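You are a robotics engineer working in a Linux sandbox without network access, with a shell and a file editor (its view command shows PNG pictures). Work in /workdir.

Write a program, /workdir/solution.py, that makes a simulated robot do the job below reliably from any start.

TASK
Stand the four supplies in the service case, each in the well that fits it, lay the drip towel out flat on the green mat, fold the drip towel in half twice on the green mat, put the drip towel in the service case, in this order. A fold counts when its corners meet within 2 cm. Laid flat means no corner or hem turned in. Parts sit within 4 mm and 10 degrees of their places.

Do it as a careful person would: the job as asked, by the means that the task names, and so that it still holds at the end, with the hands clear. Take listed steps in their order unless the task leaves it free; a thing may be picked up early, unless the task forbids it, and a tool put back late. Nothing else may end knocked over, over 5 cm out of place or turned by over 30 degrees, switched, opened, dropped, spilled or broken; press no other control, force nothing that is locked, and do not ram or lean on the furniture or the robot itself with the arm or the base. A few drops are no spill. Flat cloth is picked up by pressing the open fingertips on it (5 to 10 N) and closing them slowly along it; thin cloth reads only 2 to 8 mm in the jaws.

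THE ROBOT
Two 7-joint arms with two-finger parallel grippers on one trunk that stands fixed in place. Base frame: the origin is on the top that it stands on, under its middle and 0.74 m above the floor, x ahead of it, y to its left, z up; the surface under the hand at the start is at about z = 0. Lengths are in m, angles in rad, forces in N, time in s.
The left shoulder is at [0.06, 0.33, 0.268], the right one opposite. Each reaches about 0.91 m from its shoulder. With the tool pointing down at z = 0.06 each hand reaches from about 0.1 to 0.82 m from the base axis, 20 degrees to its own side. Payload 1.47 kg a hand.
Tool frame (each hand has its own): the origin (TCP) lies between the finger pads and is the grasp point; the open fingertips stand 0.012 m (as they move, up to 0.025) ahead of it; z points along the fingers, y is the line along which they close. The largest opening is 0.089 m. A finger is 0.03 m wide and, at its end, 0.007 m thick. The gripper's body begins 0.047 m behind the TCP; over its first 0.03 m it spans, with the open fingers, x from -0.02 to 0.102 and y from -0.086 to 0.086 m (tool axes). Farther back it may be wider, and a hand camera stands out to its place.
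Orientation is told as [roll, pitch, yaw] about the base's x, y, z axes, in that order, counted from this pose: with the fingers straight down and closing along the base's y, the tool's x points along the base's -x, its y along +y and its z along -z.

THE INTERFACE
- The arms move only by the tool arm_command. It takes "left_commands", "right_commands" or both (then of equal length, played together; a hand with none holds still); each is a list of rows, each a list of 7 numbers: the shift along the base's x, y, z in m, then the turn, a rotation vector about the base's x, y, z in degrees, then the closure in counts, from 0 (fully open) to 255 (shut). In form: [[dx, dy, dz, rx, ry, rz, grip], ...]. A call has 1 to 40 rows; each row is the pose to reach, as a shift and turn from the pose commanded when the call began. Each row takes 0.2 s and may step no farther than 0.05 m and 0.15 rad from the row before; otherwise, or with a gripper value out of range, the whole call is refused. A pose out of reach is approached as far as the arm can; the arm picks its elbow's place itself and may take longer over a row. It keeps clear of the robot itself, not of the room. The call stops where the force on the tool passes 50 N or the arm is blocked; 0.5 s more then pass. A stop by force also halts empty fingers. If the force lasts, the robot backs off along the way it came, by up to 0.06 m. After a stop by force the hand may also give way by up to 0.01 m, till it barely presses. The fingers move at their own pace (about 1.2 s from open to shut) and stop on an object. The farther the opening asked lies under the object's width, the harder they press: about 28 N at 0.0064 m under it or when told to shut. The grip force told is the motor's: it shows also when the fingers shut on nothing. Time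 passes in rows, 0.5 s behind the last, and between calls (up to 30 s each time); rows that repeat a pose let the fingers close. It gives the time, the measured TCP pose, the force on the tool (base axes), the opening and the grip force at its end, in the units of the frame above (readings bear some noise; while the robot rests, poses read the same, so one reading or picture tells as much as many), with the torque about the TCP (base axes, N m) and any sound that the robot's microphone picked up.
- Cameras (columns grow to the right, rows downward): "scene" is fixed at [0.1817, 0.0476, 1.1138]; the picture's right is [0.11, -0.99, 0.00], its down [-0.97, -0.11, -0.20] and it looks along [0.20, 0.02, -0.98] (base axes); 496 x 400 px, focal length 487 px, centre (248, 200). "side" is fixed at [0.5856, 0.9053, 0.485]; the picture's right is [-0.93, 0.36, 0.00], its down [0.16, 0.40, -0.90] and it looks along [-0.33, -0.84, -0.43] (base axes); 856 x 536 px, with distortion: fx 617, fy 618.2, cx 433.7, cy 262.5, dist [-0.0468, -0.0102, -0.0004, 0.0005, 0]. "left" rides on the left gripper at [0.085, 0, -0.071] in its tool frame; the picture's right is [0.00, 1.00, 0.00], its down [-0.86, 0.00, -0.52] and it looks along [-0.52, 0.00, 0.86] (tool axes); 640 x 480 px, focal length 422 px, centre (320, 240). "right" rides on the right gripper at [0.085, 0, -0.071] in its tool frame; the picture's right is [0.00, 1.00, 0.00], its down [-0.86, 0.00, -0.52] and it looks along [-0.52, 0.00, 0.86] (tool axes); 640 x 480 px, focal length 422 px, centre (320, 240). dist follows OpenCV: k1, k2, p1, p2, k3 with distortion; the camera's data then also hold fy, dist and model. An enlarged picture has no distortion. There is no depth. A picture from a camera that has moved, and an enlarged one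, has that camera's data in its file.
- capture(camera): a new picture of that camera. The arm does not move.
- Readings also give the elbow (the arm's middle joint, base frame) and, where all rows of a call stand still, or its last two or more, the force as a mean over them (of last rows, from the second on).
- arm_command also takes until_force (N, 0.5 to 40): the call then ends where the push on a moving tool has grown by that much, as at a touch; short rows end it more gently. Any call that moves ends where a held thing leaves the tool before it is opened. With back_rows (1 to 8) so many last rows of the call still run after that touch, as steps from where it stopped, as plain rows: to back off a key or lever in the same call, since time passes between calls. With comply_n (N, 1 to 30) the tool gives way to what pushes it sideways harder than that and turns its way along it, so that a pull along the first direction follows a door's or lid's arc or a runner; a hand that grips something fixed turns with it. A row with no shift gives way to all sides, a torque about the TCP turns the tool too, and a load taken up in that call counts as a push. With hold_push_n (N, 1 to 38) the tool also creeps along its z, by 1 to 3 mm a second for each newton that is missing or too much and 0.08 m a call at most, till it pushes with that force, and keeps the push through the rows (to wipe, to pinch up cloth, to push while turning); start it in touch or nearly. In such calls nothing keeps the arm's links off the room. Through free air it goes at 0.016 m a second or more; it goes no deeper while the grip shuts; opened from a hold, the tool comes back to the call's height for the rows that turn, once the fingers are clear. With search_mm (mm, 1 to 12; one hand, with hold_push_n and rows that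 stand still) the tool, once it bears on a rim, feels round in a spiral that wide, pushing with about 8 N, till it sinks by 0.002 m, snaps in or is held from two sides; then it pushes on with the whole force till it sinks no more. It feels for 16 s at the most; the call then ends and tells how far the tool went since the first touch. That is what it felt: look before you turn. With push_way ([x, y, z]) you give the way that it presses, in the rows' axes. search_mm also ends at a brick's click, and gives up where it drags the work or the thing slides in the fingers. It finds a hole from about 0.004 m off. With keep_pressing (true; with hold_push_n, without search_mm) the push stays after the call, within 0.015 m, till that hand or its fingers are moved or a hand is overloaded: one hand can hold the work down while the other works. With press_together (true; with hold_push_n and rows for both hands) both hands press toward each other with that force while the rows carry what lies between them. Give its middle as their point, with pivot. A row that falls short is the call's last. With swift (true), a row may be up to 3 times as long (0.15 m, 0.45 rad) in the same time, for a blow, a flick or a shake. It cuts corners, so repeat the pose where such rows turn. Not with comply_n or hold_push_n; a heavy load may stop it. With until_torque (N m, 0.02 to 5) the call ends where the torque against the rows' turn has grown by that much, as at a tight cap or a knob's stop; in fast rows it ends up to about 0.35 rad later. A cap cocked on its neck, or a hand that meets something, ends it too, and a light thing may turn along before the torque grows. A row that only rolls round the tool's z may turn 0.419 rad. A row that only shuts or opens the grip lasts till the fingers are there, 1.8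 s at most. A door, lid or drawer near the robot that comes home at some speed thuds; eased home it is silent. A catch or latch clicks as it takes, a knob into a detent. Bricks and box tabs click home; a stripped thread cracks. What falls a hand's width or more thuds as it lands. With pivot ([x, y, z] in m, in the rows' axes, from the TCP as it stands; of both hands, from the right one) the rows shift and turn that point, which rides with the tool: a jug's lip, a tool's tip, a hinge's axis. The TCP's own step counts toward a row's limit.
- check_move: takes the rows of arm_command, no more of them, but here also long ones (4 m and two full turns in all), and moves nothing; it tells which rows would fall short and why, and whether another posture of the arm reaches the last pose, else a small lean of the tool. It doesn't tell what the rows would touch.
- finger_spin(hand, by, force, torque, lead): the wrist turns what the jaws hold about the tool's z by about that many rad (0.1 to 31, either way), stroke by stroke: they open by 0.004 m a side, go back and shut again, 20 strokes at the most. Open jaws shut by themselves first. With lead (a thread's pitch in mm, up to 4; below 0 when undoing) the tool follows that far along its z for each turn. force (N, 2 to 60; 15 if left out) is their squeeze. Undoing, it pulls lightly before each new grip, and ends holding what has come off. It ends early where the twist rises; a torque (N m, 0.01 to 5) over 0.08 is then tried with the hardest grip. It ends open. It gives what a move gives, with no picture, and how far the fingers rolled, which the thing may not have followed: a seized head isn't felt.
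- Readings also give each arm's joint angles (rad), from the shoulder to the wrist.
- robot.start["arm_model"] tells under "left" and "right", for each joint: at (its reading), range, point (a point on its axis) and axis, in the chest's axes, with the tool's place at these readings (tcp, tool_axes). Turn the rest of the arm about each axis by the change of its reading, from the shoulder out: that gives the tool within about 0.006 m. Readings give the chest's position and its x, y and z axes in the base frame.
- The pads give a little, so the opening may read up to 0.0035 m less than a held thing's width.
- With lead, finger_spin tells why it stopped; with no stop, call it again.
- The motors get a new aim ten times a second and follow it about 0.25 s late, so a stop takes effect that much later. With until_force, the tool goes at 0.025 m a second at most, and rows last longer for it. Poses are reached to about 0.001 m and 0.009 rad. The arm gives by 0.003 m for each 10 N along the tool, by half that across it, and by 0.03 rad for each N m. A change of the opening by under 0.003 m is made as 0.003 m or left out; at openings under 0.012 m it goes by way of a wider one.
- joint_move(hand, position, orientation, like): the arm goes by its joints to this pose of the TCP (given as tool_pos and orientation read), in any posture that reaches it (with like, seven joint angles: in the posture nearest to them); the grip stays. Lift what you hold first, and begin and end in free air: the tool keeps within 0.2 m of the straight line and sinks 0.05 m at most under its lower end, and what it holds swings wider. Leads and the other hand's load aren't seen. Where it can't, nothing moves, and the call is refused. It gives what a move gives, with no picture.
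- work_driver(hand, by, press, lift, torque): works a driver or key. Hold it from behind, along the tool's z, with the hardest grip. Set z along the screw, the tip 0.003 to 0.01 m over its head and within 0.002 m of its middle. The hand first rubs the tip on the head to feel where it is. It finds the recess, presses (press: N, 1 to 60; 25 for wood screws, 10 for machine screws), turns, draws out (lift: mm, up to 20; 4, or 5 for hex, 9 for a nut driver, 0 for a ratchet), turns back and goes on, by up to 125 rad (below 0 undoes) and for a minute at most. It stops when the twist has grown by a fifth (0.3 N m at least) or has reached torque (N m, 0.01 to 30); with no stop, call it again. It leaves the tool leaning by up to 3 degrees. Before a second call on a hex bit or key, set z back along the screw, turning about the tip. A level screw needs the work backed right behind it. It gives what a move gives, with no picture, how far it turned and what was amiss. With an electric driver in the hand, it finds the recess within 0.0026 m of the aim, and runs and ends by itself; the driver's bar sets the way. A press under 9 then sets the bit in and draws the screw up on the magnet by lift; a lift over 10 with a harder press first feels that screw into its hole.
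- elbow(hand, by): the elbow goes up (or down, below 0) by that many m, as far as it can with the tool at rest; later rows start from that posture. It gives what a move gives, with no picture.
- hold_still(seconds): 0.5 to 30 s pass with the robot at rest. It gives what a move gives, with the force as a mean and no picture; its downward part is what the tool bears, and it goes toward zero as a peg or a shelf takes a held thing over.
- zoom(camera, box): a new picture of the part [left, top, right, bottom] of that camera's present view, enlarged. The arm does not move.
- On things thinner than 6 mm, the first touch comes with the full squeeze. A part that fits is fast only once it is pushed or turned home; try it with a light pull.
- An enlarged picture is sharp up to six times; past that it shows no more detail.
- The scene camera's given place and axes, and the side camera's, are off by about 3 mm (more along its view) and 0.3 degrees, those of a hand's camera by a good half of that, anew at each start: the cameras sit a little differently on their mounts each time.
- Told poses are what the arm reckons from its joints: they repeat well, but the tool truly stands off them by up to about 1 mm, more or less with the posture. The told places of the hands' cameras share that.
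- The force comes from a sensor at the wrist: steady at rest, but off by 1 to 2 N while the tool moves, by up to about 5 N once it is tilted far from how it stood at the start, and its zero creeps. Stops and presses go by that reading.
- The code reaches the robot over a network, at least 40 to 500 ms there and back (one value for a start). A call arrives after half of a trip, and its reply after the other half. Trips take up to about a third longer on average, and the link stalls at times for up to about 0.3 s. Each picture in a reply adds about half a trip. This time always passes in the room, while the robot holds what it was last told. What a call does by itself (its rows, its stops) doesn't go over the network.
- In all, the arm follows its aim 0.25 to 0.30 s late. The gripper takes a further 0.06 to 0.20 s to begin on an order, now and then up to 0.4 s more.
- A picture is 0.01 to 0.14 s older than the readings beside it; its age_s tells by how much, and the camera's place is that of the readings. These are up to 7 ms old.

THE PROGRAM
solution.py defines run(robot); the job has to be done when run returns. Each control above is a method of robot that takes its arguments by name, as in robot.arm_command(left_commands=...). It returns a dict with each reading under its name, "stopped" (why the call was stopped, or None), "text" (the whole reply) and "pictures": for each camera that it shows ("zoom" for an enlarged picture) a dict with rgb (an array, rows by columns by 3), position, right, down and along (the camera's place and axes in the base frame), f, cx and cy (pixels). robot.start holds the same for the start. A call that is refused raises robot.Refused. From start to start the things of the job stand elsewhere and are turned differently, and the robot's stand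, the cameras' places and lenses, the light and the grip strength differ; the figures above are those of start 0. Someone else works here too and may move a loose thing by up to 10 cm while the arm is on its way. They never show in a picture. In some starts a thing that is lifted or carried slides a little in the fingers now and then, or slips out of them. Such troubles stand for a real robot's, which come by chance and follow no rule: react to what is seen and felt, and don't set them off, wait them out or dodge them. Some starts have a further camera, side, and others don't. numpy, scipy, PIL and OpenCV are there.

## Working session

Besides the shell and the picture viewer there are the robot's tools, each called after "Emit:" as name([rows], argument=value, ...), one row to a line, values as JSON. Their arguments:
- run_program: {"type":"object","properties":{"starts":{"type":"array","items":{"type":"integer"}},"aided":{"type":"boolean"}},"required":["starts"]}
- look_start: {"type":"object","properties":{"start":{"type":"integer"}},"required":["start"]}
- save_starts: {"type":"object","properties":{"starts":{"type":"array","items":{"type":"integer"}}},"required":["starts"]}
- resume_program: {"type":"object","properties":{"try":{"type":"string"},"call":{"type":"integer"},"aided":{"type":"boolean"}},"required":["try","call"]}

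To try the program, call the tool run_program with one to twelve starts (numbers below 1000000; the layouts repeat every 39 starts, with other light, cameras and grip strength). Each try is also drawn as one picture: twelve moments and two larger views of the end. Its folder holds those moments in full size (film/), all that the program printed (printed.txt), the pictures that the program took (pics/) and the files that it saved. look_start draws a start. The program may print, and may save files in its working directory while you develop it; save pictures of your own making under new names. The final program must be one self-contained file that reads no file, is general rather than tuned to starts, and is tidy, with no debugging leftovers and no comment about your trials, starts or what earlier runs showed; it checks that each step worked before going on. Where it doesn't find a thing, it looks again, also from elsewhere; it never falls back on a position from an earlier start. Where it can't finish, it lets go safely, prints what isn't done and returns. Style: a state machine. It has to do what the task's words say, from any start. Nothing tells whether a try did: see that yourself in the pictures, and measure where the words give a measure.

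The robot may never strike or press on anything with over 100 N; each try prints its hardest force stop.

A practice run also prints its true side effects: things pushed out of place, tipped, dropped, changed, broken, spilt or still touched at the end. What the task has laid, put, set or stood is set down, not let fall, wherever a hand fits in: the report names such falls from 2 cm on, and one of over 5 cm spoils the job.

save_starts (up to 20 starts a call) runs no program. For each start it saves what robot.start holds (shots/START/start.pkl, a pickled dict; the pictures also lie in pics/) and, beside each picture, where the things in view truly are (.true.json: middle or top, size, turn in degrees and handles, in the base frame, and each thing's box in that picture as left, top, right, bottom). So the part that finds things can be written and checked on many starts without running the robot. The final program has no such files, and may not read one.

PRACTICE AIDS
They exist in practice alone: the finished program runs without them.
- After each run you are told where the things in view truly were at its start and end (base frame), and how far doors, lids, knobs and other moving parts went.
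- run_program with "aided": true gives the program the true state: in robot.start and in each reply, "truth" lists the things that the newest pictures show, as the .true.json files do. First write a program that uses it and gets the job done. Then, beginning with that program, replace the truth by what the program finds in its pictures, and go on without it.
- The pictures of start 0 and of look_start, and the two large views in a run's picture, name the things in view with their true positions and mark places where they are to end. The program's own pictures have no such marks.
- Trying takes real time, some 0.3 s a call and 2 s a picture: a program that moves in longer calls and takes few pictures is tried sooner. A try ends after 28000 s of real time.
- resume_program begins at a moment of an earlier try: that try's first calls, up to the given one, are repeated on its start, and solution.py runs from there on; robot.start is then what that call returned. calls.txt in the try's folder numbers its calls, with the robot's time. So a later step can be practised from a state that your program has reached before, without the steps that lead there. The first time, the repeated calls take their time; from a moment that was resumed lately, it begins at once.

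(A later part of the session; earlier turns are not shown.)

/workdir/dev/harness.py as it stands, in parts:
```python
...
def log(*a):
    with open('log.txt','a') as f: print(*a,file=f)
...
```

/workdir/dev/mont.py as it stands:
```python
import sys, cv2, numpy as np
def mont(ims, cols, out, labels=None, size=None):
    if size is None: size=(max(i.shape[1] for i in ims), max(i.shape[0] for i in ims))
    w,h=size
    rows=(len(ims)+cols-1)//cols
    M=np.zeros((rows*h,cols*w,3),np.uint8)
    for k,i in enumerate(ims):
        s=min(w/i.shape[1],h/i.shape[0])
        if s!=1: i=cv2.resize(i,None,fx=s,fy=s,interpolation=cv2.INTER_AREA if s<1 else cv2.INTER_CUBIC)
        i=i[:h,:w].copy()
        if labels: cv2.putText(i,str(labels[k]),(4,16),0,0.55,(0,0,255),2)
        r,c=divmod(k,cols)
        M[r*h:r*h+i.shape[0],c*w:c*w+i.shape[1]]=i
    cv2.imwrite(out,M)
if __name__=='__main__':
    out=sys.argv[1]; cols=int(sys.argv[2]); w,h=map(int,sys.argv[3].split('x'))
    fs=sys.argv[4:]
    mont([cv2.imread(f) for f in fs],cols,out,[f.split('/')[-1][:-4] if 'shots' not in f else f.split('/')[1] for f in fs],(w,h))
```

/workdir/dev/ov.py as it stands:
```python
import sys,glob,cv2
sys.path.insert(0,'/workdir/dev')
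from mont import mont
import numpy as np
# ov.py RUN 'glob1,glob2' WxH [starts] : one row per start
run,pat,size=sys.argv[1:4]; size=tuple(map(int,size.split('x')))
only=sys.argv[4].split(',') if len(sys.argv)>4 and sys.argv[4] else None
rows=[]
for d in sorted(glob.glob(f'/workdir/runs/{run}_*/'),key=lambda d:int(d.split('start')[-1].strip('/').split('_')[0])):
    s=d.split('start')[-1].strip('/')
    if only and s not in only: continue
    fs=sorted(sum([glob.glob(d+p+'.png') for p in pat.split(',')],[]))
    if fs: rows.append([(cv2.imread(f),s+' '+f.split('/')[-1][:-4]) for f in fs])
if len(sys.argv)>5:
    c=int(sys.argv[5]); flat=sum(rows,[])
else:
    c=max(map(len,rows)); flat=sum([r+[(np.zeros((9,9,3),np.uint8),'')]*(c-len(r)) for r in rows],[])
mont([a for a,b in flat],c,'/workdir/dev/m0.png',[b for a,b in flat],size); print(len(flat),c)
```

Emit:
run_program(starts=[0,1,2,3,4,5,6,7,8,20,13,26], aided=true)

```text
start 0: the program ran to its end; ended at 214 s after 79 calls; force stops 0; side effects: drip towel is still touched; picture: runs/025_start0/film.png
truly, at the start (base frame, m): service case middle [0.318, 0.353, 0.015], turned -75.0 degrees; inhibitor bottle middle [0.541, 0.398, 0.04], turned 104.0 degrees; dye dropper middle [0.529, 0.448, 0.036], turned 104.0 degrees; test strip tub middle [0.568, 0.288, 0.032], turned 104.0 degrees; power bridge middle [0.555, 0.343, 0.024], turned 154.0 degrees; drip towel middle [0.413, -0.248, 0.019], its own corners [[0.484, -0.247, 0.001], [0.403, -0.164, 0.001], [0.355, -0.176, 0.001], [0.382, -0.396, 0.002]], 29% lying open; green mat top [0.37, 0.015, 0.0], turned -90.0 degrees; service case top [0.342, 0.359, 0.004], turned -75.0 degrees; brown supply tray middle [0.548, 0.371, 0.005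], turned 104.0 degrees; fan nut middle [0.488, 0.52, 0.012], turned -90.0 degrees; fan nut middle [0.446, 0.52, 0.012], turned -90.0 degrees; fan nut middle [0.404, 0.52, 0.012], turned -90.0 degrees; fan nut middle [0.362, 0.52, 0.012], turned -90.0 degrees; finger guard middle [0.51, 0.645, 0.008], turned 95.0 degrees; fan hub middle [0.298, 0.52, 0.014], turned 90.0 degrees; radiator fan middle [0.345, 0.635, 0.013], turned 94.0 degrees
truly, at the end (base frame, m): service case middle [0.318, 0.353, 0.015], turned -75.0 degrees; inhibitor bottle middle [0.541, 0.398, 0.04], turned 104.0 degrees; dye dropper middle [0.529, 0.448, 0.036], turned 104.0 degrees; test strip tub middle [0.568, 0.288, 0.032], turned 104.0 degrees; power bridge middle [0.555, 0.343, 0.024], turned 154.0 degrees; drip towel middle [0.349, -0.011, 0.018], its own corners [[0.412, -0.157, 0.004], [0.39, 0.139, 0.003], [0.391, 0.144, 0.001], [0.41, -0.155, 0.001]], 42% lying open; green mat top [0.37, 0.015, 0.0], turned -90.0 degrees; service case top [0.342, 0.359, 0.004], turned -75.0 degrees; brown supply tray middle [0.548, 0.371, 0.005], turned 104.0 degrees

start 1: the program ran to its end; ended at 408 s after 163 calls; force stops 0; side effects: none; picture: runs/025_start1/film.png
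truly, at the start (base frame, m): service case middle [0.297, 0.148, 0.015], turned 117.0 degrees; inhibitor bottle middle [0.552, 0.167, 0.04], turned 99.0 degrees; dye dropper middle [0.545, 0.218, 0.036], turned 99.0 degrees; test strip tub middle [0.569, 0.055, 0.032], turned 99.0 degrees; power bridge middle [0.561, 0.112, 0.024], turned 149.0 degrees; drip towel middle [0.468, -0.461, 0.019], its own corners [[0.523, -0.518, 0.003], [0.503, -0.407, 0.001], [0.443, -0.357, 0.003], [0.333, -0.539, 0.001]], 28% lying open; green mat top [0.37, -0.185, 0.0], turned -90.0 degrees; service case top [0.275, 0.137, 0.004], turned 117.0 degrees; brown supply tray middle [0.557, 0.139, 0.005], turned 99.0 degrees; fan nut middle [0.362, 0.32, 0.012], turned -90.0 degrees; fan nut middle [0.404, 0.32, 0.012], turned -90.0 degrees; fan nut middle [0.446, 0.32, 0.012], turned -90.0 degrees; fan hub middle [0.298, 0.32, 0.014], turned 90.0 degrees; fan nut middle [0.488, 0.32, 0.012], turned -90.0 degrees
truly, at the end (base frame, m): service case middle [0.297, 0.148, 0.015], turned 117.0 degrees; inhibitor bottle middle [0.552, 0.167, 0.04], turned 99.0 degrees; dye dropper middle [0.545, 0.218, 0.036], turned 99.0 degrees; test strip tub middle [0.569, 0.055, 0.032], turned 99.0 degrees; power bridge middle [0.561, 0.112, 0.024], turned 149.0 degrees; drip towel middle [0.396, -0.194, 0.004], its own corners [[0.46, -0.276, 0.003], [0.462, -0.275, 0.013], [0.452, -0.278, 0.001], [0.46, -0.274, 0.002]], 26% lying open; green mat top [0.37, -0.185, 0.0], turned -90.0 degrees; service case top [0.275, 0.137, 0.004], turned 117.0 degrees; brown supply tray middle [0.557, 0.139, 0.005], turned 99.0 degrees

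start 2: the program ran to its end; ended at 279 s after 119 calls; force stops 0; side effects: none; picture: runs/025_start2/film.png
truly, at the start (base frame, m): service case middle [0.29, 0.319, 0.015], turned 76.0 degrees; inhibitor bottle middle [0.55, 0.309, 0.04], turned 96.0 degrees; dye dropper middle [0.544, 0.361, 0.036], turned 96.0 degrees; test strip tub middle [0.561, 0.197, 0.032], turned 96.0 degrees; power bridge middle [0.555, 0.253, 0.024], turned 146.0 degrees; drip towel middle [0.427, -0.332, 0.018], its own corners [[0.493, -0.332, 0.001], [0.421, -0.263, 0.001], [0.376, -0.252, 0.001], [0.389, -0.46, 0.002]], 27% lying open; green mat top [0.37, -0.035, 0.0], turned -90.0 degrees; service case top [0.266, 0.325, 0.004], turned 76.0 degrees; brown supply tray middle [0.552, 0.281, 0.005], turned 96.0 degrees; fan nut middle [0.446, 0.47, 0.012], turned -90.0 degrees; fan nut middle [0.404, 0.47, 0.012], turned -90.0 degrees; fan nut middle [0.488, 0.47, 0.012], turned -90.0 degrees; fan nut middle [0.362, 0.47, 0.012], turned -90.0 degrees; fan hub middle [0.298, 0.47, 0.014], turned 90.0 degrees; radiator fan middle [0.345, 0.585, 0.013], turned 94.0 degrees; finger guard middle [0.51, 0.595, 0.008], turned 95.0 degrees
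truly, at the end (base frame, m): service case middle [0.29, 0.319, 0.015], turned 76.0 degrees; inhibitor bottle middle [0.55, 0.309, 0.04], turned 96.0 degrees; dye dropper middle [0.544, 0.361, 0.036], turned 96.0 degrees; test strip tub middle [0.561, 0.197, 0.032], turned 96.0 degrees; power bridge middle [0.555, 0.253, 0.024], turned 146.0 degrees; drip towel middle [0.402, -0.037, 0.004], its own corners [[0.471, 0.042, 0.002], [0.455, 0.044, 0.001], [0.474, 0.045, 0.006], [0.476, 0.036, 0.002]], 26% lying open; green mat top [0.37, -0.035, 0.0], turned -90.0 degrees; service case top [0.266, 0.325, 0.004], turned 76.0 degrees; brown supply tray middle [0.552, 0.281, 0.005], turned 96.0 degrees

start 3: the program ran to its end; ended at 387 s after 164 calls; force stops 0; side effects: none; picture: runs/025_start3/film.png
truly, at the start (base frame, m): service case middle [0.355, 0.29, 0.015], turned 90.0 degrees; inhibitor bottle middle [0.544, 0.329, 0.04], turned 87.0 degrees; dye dropper middle [0.548, 0.38, 0.036], turned 87.0 degrees; test strip tub middle [0.538, 0.216, 0.032], turned 87.0 degrees; power bridge middle [0.541, 0.273, 0.024], turned 137.0 degrees; drip towel middle [0.438, -0.34, 0.019], its own corners [[0.513, -0.349, 0.001], [0.444, -0.267, 0.001], [0.37, -0.248, 0.001], [0.362, -0.46, 0.001]], 28% lying open; green mat top [0.37, -0.035, 0.0], turned -90.0 degrees; service case top [0.331, 0.29, 0.004], turned 90.0 degrees; brown supply tray middle [0.543, 0.301, 0.005], turned 87.0 degrees; fan nut middle [0.446, 0.47, 0.012], turned -90.0 degrees; fan nut middle [0.488, 0.47, 0.012], turned -90.0 degrees; fan nut middle [0.404, 0.47, 0.012], turned -90.0 degrees; fan nut middle [0.362, 0.47, 0.012], turned -90.0 degrees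; fan hub middle [0.298, 0.47, 0.014], turned 90.0 degrees; radiator fan middle [0.345, 0.585, 0.013], turned 94.0 degrees; finger guard middle [0.51, 0.595, 0.008], turned 95.0 degrees
truly, at the end (base frame, m): service case middle [0.355, 0.29, 0.015], turned 90.0 degrees; inhibitor bottle middle [0.544, 0.329, 0.04], turned 87.0 degrees; dye dropper middle [0.548, 0.38, 0.036], turned 87.0 degrees; test strip tub middle [0.538, 0.216, 0.032], turned 87.0 degrees; power bridge middle [0.541, 0.273, 0.024], turned 137.0 degrees; drip towel middle [0.399, -0.03, 0.004], its own corners [[0.45, 0.056, 0.003], [0.461, 0.05, 0.004], [0.467, 0.052, 0.001], [0.461, 0.053, 0.002]], 26% lying open; green mat top [0.37, -0.035, 0.0], turned -90.0 degrees; service case top [0.331, 0.29, 0.004], turned 90.0 degrees; brown supply tray middle [0.543, 0.301, 0.005], turned 87.0 degrees

start 4: the program ran to its end; ended at 263 s after 104 calls; force stops 0; side effects: none; picture: runs/025_start4/film.png
truly, at the start (base frame, m): service case middle [0.332, 0.338, 0.015], turned -152.0 degrees; inhibitor bottle middle [0.541, 0.366, 0.04], turned 95.0 degrees; dye dropper middle [0.536, 0.418, 0.036], turned 95.0 degrees; test strip tub middle [0.55, 0.253, 0.032], turned 95.0 degrees; power bridge middle [0.546, 0.31, 0.024], turned 145.0 degrees; drip towel middle [0.405, -0.298, 0.02], its own corners [[0.458, -0.345, 0.001], [0.438, -0.245, 0.001], [0.395, -0.196, 0.001], [0.272, -0.372, 0.001]], 27% lying open; green mat top [0.37, 0.015, 0.0], turned -90.0 degrees; service case top [0.343, 0.316, 0.004], turned -152.0 degrees; brown supply tray middle [0.543, 0.338, 0.005], turned 95.0 degrees; fan nut middle [0.404, 0.52, 0.012], turned -90.0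 degrees; fan nut middle [0.446, 0.52, 0.012], turned -90.0 degrees; fan nut middle [0.362, 0.52, 0.012], turned -90.0 degrees; fan nut middle [0.488, 0.52, 0.012], turned -90.0 degrees; fan hub middle [0.298, 0.52, 0.014], turned 90.0 degrees; radiator fan middle [0.345, 0.635, 0.013], turned 94.0 degrees
truly, at the end (base frame, m): service case middle [0.332, 0.338, 0.015], turned -152.0 degrees; inhibitor bottle middle [0.541, 0.366, 0.04], turned 95.0 degrees; dye dropper middle [0.536, 0.418, 0.036], turned 95.0 degrees; test strip tub middle [0.55, 0.253, 0.032], turned 95.0 degrees; power bridge middle [0.546, 0.31, 0.024], turned 145.0 degrees; drip towel middle [0.398, 0.021, 0.005], its own corners [[0.469, 0.103, 0.002], [0.451, 0.102, 0.008], [0.454, 0.11, 0.001], [0.461, 0.103, 0.002]], 26% lying open; green mat top [0.37, 0.015, 0.0], turned -90.0 degrees; service case top [0.343, 0.316, 0.004], turned -152.0 degrees; brown supply tray middle [0.543, 0.338, 0.005], turned 95.0 degrees

start 5: the program ran to its end; ended at 415 s after 164 calls; force stops 0; side effects: none; picture: runs/025_start5/film.png
truly, at the start (base frame, m): service case middle [0.355, 0.39, 0.015], turned 90.0 degrees; inhibitor bottle middle [0.565, 0.437, 0.04], turned 92.0 degrees; dye dropper middle [0.563, 0.489, 0.036], turned 92.0 degrees; test strip tub middle [0.569, 0.324, 0.032], turned 92.0 degrees; power bridge middle [0.567, 0.381, 0.024], turned 142.0 degrees; drip towel middle [0.423, -0.249, 0.018], its own corners [[0.495, -0.252, 0.001], [0.419, -0.181, 0.001], [0.374, -0.168, 0.001], [0.338, -0.386, 0.001]], 30% lying open; green mat top [0.37, 0.065, 0.0], turned -90.0 degrees; service case top [0.331, 0.39, 0.004], turned 90.0 degrees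; brown supply tray middle [0.566, 0.409, 0.005], turned 92.0 degrees; fan nut middle [0.362, 0.57, 0.012], turned -90.0 degrees; fan nut middle [0.404, 0.57, 0.012], turned -90.0 degrees; fan hub middle [0.298, 0.57, 0.014], turned 90.0 degrees; fan nut middle [0.446, 0.57, 0.012], turned -90.0 degrees; fan nut middle [0.488, 0.57, 0.012], turned -90.0 degrees
truly, at the end (base frame, m): service case middle [0.355, 0.39, 0.015], turned 90.0 degrees; inhibitor bottle middle [0.565, 0.437, 0.04], turned 92.0 degrees; dye dropper middle [0.563, 0.489, 0.036], turned 92.0 degrees; test strip tub middle [0.569, 0.324, 0.032], turned 92.0 degrees; power bridge middle [0.567, 0.381, 0.024], turned 142.0 degrees; drip towel middle [0.402, 0.065, 0.004], its own corners [[0.481, 0.135, 0.001], [0.466, 0.149, 0.001], [0.464, 0.154, 0.001], [0.46, 0.141, 0.001]], 27% lying open; green mat top [0.37, 0.065, 0.0], turned -90.0 degrees; service case top [0.331, 0.39, 0.004], turned 90.0 degrees

start 6: the program ran to its end; ended at 271 s after 117 calls; force stops 0; side effects: none; picture: runs/025_start6/film.png
truly, at the start (base frame, m): service case middle [0.331, 0.337, 0.015], turned 78.0 degrees; inhibitor bottle middle [0.548, 0.366, 0.04], turned 80.0 degrees; dye dropper middle [0.557, 0.417, 0.036], turned 80.0 degrees; test strip tub middle [0.529, 0.254, 0.032], turned 80.0 degrees; power bridge middle [0.539, 0.31, 0.024], turned 130.0 degrees; drip towel middle [0.398, -0.267, 0.02], its own corners [[0.468, -0.282, 0.001], [0.403, -0.196, 0.001], [0.37, -0.17, 0.001], [0.31, -0.383, 0.004]], 28% lying open; green mat top [0.37, 0.015, 0.0], turned -90.0 degrees; service case top [0.307, 0.342, 0.004], turned 78.0 degrees; brown supply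 tray middle [0.543, 0.338, 0.005], turned 80.0 degrees; fan nut middle [0.404, 0.52, 0.012], turned -90.0 degrees; fan nut middle [0.362, 0.52, 0.012], turned -90.0 degrees; fan nut middle [0.446, 0.52, 0.012], turned -90.0 degrees; fan hub middle [0.298, 0.52, 0.014], turned 90.0 degrees; fan nut middle [0.488, 0.52, 0.012], turned -90.0 degrees
truly, at the end (base frame, m): service case middle [0.331, 0.337, 0.015], turned 78.0 degrees; inhibitor bottle middle [0.548, 0.366, 0.04], turned 80.0 degrees; dye dropper middle [0.557, 0.417, 0.036], turned 80.0 degrees; test strip tub middle [0.529, 0.254, 0.032], turned 80.0 degrees; power bridge middle [0.539, 0.31, 0.024], turned 130.0 degrees; drip towel middle [0.404, 0.017, 0.004], its own corners [[0.473, 0.101, 0.001], [0.473, 0.092, 0.001], [0.465, 0.103, 0.001], [0.449, 0.104, 0.001]], 26% lying open; green mat top [0.37, 0.015, 0.0], turned -90.0 degrees; service case top [0.307, 0.342, 0.004], turned 78.0 degrees; brown supply tray middle [0.543, 0.338, 0.005], turned 80.0 degrees

start 7: the program ran to its end; ended at 200 s after 87 calls; force stops 0; side effects: none; picture: runs/025_start7/film.png
truly, at the start (base frame, m): service case middle [0.355, 0.39, 0.015], turned 90.0 degrees; inhibitor bottle middle [0.548, 0.437, 0.04], turned 99.0 degrees; dye dropper middle [0.54, 0.488, 0.036], turned 99.0 degrees; test strip tub middle [0.567, 0.325, 0.032], turned 99.0 degrees; power bridge middle [0.557, 0.382, 0.024], turned 149.0 degrees; drip towel middle [0.47, -0.244, 0.019], its own corners [[0.535, -0.249, 0.001], [0.468, -0.167, 0.001], [0.426, -0.16, 0.001], [0.395, -0.387, 0.001]], 28% lying open; green mat top [0.37, 0.065, 0.0], turned -90.0 degrees; service case top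 [0.331, 0.39, 0.004], turned 90.0 degrees; brown supply tray middle [0.553, 0.409, 0.005], turned 99.0 degrees; fan nut middle [0.404, 0.57, 0.012], turned -90.0 degrees; fan nut middle [0.446, 0.57, 0.012], turned -90.0 degrees; fan nut middle [0.362, 0.57, 0.012], turned -90.0 degrees; fan nut middle [0.488, 0.57, 0.012], turned -90.0 degrees; fan hub middle [0.298, 0.57, 0.014], turned 90.0 degrees
truly, at the end (base frame, m): service case middle [0.355, 0.39, 0.015], turned 90.0 degrees; inhibitor bottle middle [0.548, 0.437, 0.04], turned 99.0 degrees; dye dropper middle [0.54, 0.488, 0.036], turned 99.0 degrees; test strip tub middle [0.567, 0.325, 0.032], turned 99.0 degrees; power bridge middle [0.557, 0.382, 0.024], turned 149.0 degrees; drip towel middle [0.415, 0.04, 0.006], its own corners [[0.459, 0.147, 0.003], [0.529, 0.041, 0.001], [0.533, 0.044, 0.006], [0.479, 0.121, 0.001]], 31% lying open; green mat top [0.37, 0.065, 0.0], turned -90.0 degrees; service case top [0.331, 0.39, 0.004], turned 90.0 degrees; brown supply tray middle [0.553, 0.409, 0.005], turned 99.0 degrees

start 8: the program ran to its end; ended at 236 s after 102 calls; force stops 0; side effects: none; picture: runs/025_start8/film.png
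truly, at the start (base frame, m): service case middle [0.355, 0.34, 0.015], turned 90.0 degrees; inhibitor bottle middle [0.569, 0.374, 0.04], turned 92.0 degrees; dye dropper middle [0.567, 0.426, 0.036], turned 92.0 degrees; test strip tub middle [0.573, 0.261, 0.032], turned 92.0 degrees; power bridge middle [0.571, 0.318, 0.024], turned 142.0 degrees; drip towel middle [0.407, -0.294, 0.02], its own corners [[0.46, -0.341, 0.001], [0.435, -0.236, 0.001], [0.395, -0.198, 0.001], [0.277, -0.39, 0.002]], 30% lying open; green mat top [0.37, 0.015, 0.0], turned -90.0 degrees; service case top [0.331, 0.34, 0.004], turned 90.0 degrees; brown supply tray middle [0.57, 0.346, 0.005], turned 92.0 degrees; fan nut middle [0.446, 0.52, 0.012], turned -90.0 degrees; fan nut middle [0.404, 0.52, 0.012], turned -90.0 degrees; fan nut middle [0.488, 0.52, 0.012], turned -90.0 degrees; fan nut middle [0.362, 0.52, 0.012], turned -90.0 degrees; fan hub middle [0.298, 0.52, 0.014], turned 90.0 degrees; radiator fan middle [0.345, 0.635, 0.013], turned 94.0 degrees; finger guard middle [0.51, 0.645, 0.008], turned 95.0 degrees
truly, at the end (base frame, m): service case middle [0.355, 0.34, 0.015], turned 90.0 degrees; inhibitor bottle middle [0.569, 0.374, 0.04], turned 92.0 degrees; dye dropper middle [0.567, 0.426, 0.036], turned 92.0 degrees; test strip tub middle [0.573, 0.261, 0.032], turned 92.0 degrees; power bridge middle [0.571, 0.318, 0.024], turned 142.0 degrees; drip towel middle [0.399, 0.018, 0.004], its own corners [[0.463, 0.106, 0.002], [0.458, 0.085, 0.001], [0.468, 0.1, 0.001], [0.466, 0.101, 0.002]], 27% lying open; green mat top [0.37, 0.015, 0.0], turned -90.0 degrees; service case top [0.331, 0.34, 0.004], turned 90.0 degrees; brown supply tray middle [0.57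, 0.346, 0.005], turned 92.0 degrees

start 20: the program ran to its end; ended at 348 s after 142 calls; force stops 0; side effects: drip towel is still touched; picture: runs/025_start20/film.png
truly, at the start (base frame, m): service case middle [0.305, 0.39, 0.015], turned 90.0 degrees; inhibitor bottle middle [0.515, 0.445, 0.04], turned 94.0 degrees; dye dropper middle [0.511, 0.496, 0.036], turned 94.0 degrees; test strip tub middle [0.523, 0.332, 0.032], turned 94.0 degrees; power bridge middle [0.519, 0.389, 0.024], turned 144.0 degrees; drip towel middle [0.386, -0.212, 0.02], its own corners [[0.445, -0.252, 0.001], [0.422, -0.15, 0.001], [0.391, -0.121, 0.001], [0.248, -0.287, 0.001]], 28% lying open; green mat top [0.32, 0.065, 0.0], turned -90.0 degrees; service case top [0.281, 0.39, 0.004], turned 90.0 degrees; brown supply tray middle [0.517, 0.417, 0.005], turned 94.0 degrees; fan nut middle [0.438, 0.57, 0.012], turned -90.0 degrees; fan nut middle [0.396, 0.57, 0.012], turned -90.0 degrees; fan nut middle [0.354, 0.57, 0.012], turned -90.0 degrees; fan nut middle [0.312, 0.57, 0.012], turned -90.0 degrees; finger guard middle [0.46, 0.695, 0.008], turned 95.0 degrees; fan hub middle [0.248, 0.57, 0.014], turned 90.0 degrees; radiator fan middle [0.295, 0.685, 0.013], turned 94.0 degrees
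truly, at the end (base frame, m): service case middle [0.305, 0.39, 0.015], turned 90.0 degrees; inhibitor bottle middle [0.515, 0.445, 0.04], turned 94.0 degrees; dye dropper middle [0.511, 0.496, 0.036], turned 94.0 degrees; test strip tub middle [0.523, 0.332, 0.032], turned 94.0 degrees; power bridge middle [0.519, 0.389, 0.024], turned 144.0 degrees; drip towel middle [0.298, 0.05, 0.015], its own corners [[0.338, 0.198, 0.001], [0.337, 0.193, 0.003], [0.369, -0.082, 0.003], [0.366, -0.082, 0.001]], 40% lying open; green mat top [0.32, 0.065, 0.0], turned -90.0 degrees; service case top [0.281, 0.39, 0.004], turned 90.0 degrees; brown supply tray middle [0.517, 0.417, 0.005], turned 94.0 degrees

start 13: the program ran to its end; ended at 270 s after 117 calls; force stops 0; side effects: none; picture: runs/025_start13/film.png
truly, at the start (base frame, m): service case middle [0.306, 0.233, 0.015], turned -42.0 degrees; inhibitor bottle middle [0.517, 0.286, 0.04], turned 92.0 degrees; dye dropper middle [0.515, 0.338, 0.036], turned 92.0 degrees; test strip tub middle [0.522, 0.173, 0.032], turned 92.0 degrees; power bridge middle [0.52, 0.23, 0.024], turned 142.0 degrees; drip towel middle [0.485, -0.406, 0.02], its own corners [[0.554, -0.45, 0.001], [0.522, -0.35, 0.001], [0.476, -0.311, 0.001], [0.343, -0.461, 0.001]], 24% lying open; green mat top [0.37, -0.085, 0.0], turned -90.0 degrees; service case top [0.322, 0.251, 0.004], turned -42.0 degrees; brown supply tray middle [0.518, 0.258, 0.005], turned 92.0 degrees; fan nut middle [0.362, 0.42, 0.012], turned -90.0 degrees; fan nut middle [0.404, 0.42, 0.012], turned -90.0 degrees
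truly, at the end (base frame, m): service case middle [0.306, 0.233, 0.015], turned -42.0 degrees; inhibitor bottle middle [0.517, 0.286, 0.04], turned 92.0 degrees; dye dropper middle [0.515, 0.338, 0.036], turned 92.0 degrees; test strip tub middle [0.522, 0.173, 0.032], turned 92.0 degrees; power bridge middle [0.52, 0.23, 0.024], turned 142.0 degrees; drip towel middle [0.399, -0.091, 0.007], its own corners [[0.478, -0.02, 0.003], [0.474, -0.023, 0.002], [0.466, -0.011, 0.002], [0.471, -0.018, 0.005]], 25% lying open; green mat top [0.37, -0.085, 0.0], turned -90.0 degrees; service case top [0.322, 0.251, 0.004], turned -42.0 degrees; brown supply tray middle [0.518, 0.258, 0.005], turned 92.0 degrees

start 26: the program ran to its end; ended at 255 s after 96 calls; force stops 0; side effects: drip towel is still touched; picture: runs/025_start26/film.png
truly, at the start (base frame, m): service case middle [0.266, 0.156, 0.015], turned 101.0 degrees; inhibitor bottle middle [0.507, 0.196, 0.04], turned 90.0 degrees; dye dropper middle [0.507, 0.248, 0.036], turned 90.0 degrees; test strip tub middle [0.507, 0.083, 0.032], turned 90.0 degrees; power bridge middle [0.507, 0.14, 0.024], turned 140.0 degrees; drip towel middle [0.431, -0.493, 0.019], its own corners [[0.491, -0.537, 0.001], [0.455, -0.426, 0.001], [0.402, -0.398, 0.001], [0.347, -0.609, 0.002]], 27% lying open; green mat top [0.37, -0.185, 0.0], turned -90.0 degrees; service case top [0.242, 0.151, 0.004], turned 101.0 degrees; brown supply tray middle [0.507, 0.168, 0.005], turned 90.0 degrees; fan nut middle [0.362, 0.32, 0.012], turned -90.0 degrees; fan nut middle [0.404, 0.32, 0.012], turned -90.0 degrees; fan nut middle [0.446, 0.32, 0.012], turned -90.0 degrees; fan hub middle [0.298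, 0.32, 0.014], turned 90.0 degrees; fan nut middle [0.488, 0.32, 0.012], turned -90.0 degrees; radiator fan middle [0.345, 0.435, 0.013], turned 94.0 degrees
truly, at the end (base frame, m): service case middle [0.266, 0.156, 0.015], turned 101.0 degrees; inhibitor bottle middle [0.507, 0.196, 0.04], turned 90.0 degrees; dye dropper middle [0.507, 0.248, 0.036], turned 90.0 degrees; test strip tub middle [0.507, 0.083, 0.032], turned 90.0 degrees; power bridge middle [0.507, 0.14, 0.024], turned 140.0 degrees; drip towel middle [0.355, -0.2, 0.015], its own corners [[0.411, -0.053, 0.001], [0.422, -0.078, 0.003], [0.424, -0.328, 0.008], [0.424, -0.33, 0.001]], 40% lying open; green mat top [0.37, -0.185, 0.0], turned -90.0 degrees; service case top [0.242, 0.151, 0.004], turned 101.0 degrees; brown supply tray middle [0.507, 0.168, 0.005], turned 90.0 degrees
```

```bash
cd /workdir; cat > dev/sum.sh <<'EOF'
#!/bin/bash
for d in $(ls -d /workdir/runs/$1_start* | sort -t t -k3 -n); do echo -n "== ${d##*start} $(grep '^variant' $d/log.txt): "; grep -E "^(towel|spread plan|act|SETBACK|fold|stowed|Trace|.*Error|.*Setback:)" $d/log.txt | awk '/^towel/{printf "%s ",$2; next} /^spread plan/{printf "[%s %s %s %s] ",$3,$4,$5,$6; next} /^act/{printf "%s; ",$2; next} /^(fold|stowed)/{s=$0; sub(/.* d /,"",s); sub(/\] \[\[.*/,"]",s); printf "%s ",s; next} {printf "<%s> ",substr($0,1,70)}'; echo; done
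EOF
chmod +x dev/sum.sh; dev/sum.sh 025; python3 dev/ov.py 025 'o0[2-9]*,o1*' 200x150
```

```text
== 0 variant 0: 0.29 draw; 0.63 [0.26 Tn 48 5.1] spread; 0.98 fold; [314, 4, 315, 4, 317, 312] fold2; <Traceback (most recent call last):> <<run_path>.Setback: the fingers did not catch both layers> 
== 1 variant 1: 0.28 draw; <SETBACK the towel is not in the fingers> 0.31 draw; 0.44 [4.21 Ff 7 1000.0] draw; 0.47 [4.98 Tf -70 1000.0] [5.16 Tn 110 1000.0] [5.96 Ff 30 3.1] spread; <SETBACK the towel is not in the fingers> 0.48 [4.9 Tf -71 1000.0] [5.06 Tn 109 1000.0] [5.31 Ff -49 0.9] spread; 0.68 [0.62 Tf 4 1.2] spread; 0.92 [0.5 Tn -78 1000.0] [0.72 Tf 12 1.6] spread; 0.96 fold; [3, 315, 4, 311, 312, 314] fold2; [2, 10, 9, 2, 8, 2] 
== 2 variant 2: 0.27 draw; 0.45 [2.08 Tn 72 4.7] spread; 0.55 [1.47 Tn -7 4.2] spread; 0.96 [0.2 Tf 1 3.7] spread; 0.99 fold; [4, 314, 4, 316, 318, 312] fold2; [16, 19, 9, 8, 4, 22] 
== 3 variant 0: 0.28 draw; 0.46 [3.29 Tn 93 1000.0] [3.38 Tf -87 1000.0] [3.43 Ff -65 0.8] spread; 0.55 [2.2 Tf 52 3.4] spread; 0.72 [0.68 Tf -10 3.4] spread; 0.92 [0.46 Tn 90 1.4] spread; 0.97 [0.2 Tf -2 1.3] spread; 0.9 [0.42 Tf 0 1.2] spread; 1.0 fold; [314, 4, 315, 3, 318, 311] fold2; [13, 6, 6, 11, 17, 3] 
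== 4 variant 1: 0.27 draw; 0.54 [1.27 Tn 79 5.6] spread; 0.74 [0.43 Tn 88 4.2] spread; 0.98 fold; [19, 313, 4, 314, 318, 309] fold2; [18, 9, 10, 8, 17, 10] 
== 5 variant 2: 0.3 draw; 0.37 draw; 0.51 [3.15 Fn 39 2.2] spread; 0.74 [0.76 Tf 43 1.3] spread; 0.94 [0.55 Tn 77 1000.0] [0.75 Tf -12 1.6] spread; 0.88 [0.59 Tn 90 1000.0] [0.74 Tf -90 4.1] spread; 0.91 [0.38 Tf 2 4.0] spread; 0.98 fold; [314, 7, 315, 7, 321, 308] fold2; [21, 5, 14, 22, 25, 10] 
== 6 variant 0: 0.28 draw; 0.39 [4.21 Ff -79 1.3] spread; 0.83 [0.65 Tf -8 1.8] spread; 0.96 [0.3 Tf 4 1.6] spread; 0.98 fold; [4, 317, 5, 316, 321, 312] fold2; [9, 14, 16, 24, 8, 27] 
== 7 variant 1: 0.28 draw; 0.62 [2.63 Tn 86 1000.0] [2.65 Tn 86 1.4] spread; 0.98 fold; [7, 309, 38, 314, 305, 318] fold2; [127, 5, 94, 33, 127, 94] 
== 8 variant 2: 0.3 draw; 0.42 [3.3 Ff -2 1.7] spread; 0.78 [0.43 Tf -48 2.0] spread; 0.99 fold; [313, 6, 317, 4, 319, 311] fold2; [22, 18, 2, 6, 8, 18] 
== 13 variant 1: 0.24 draw; 0.5 [3.49 Ff -70 1.3] spread; 0.6 [0.65 Tf -55 2.6] spread; 0.9 [0.61 Tf 11 1.5] spread; 0.99 fold; [316, 7, 317, 6, 323, 310] fold2; [5, 14, 9, 7, 15, 6] 
== 20 variant 0: 0.28 draw; 0.52 [2.59 Tn 77 8.6] spread; 0.67 [0.47 Tn 96 1000.0] [0.51 Tf -84 6.4] spread; 0.9 [0.64 Tf 4 1.8] spread; 0.84 [0.48 Tf -3 4.2] spread; 0.91 [0.68 Tn -88 2.6] spread; 0.98 fold; [5, 315, 4, 317, 320, 312] fold2; <Traceback (most recent call last):> <<run_path>.Setback: the fingers did not catch both layers> 
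== 26 variant 2: 0.27 draw; 0.44 [2.15 Tn 80 1000.0] [2.47 Tf -100 1000.0] [2.93 Tn 80 4.9] spread; 0.95 [0.29 Tf 3 1.0] spread; 0.98 fold; [5, 313, 2, 316, 318, 311] fold2; <Traceback (most recent call last):> <<run_path>.Setback: the fingers did not catch both layers> 
96 8
```

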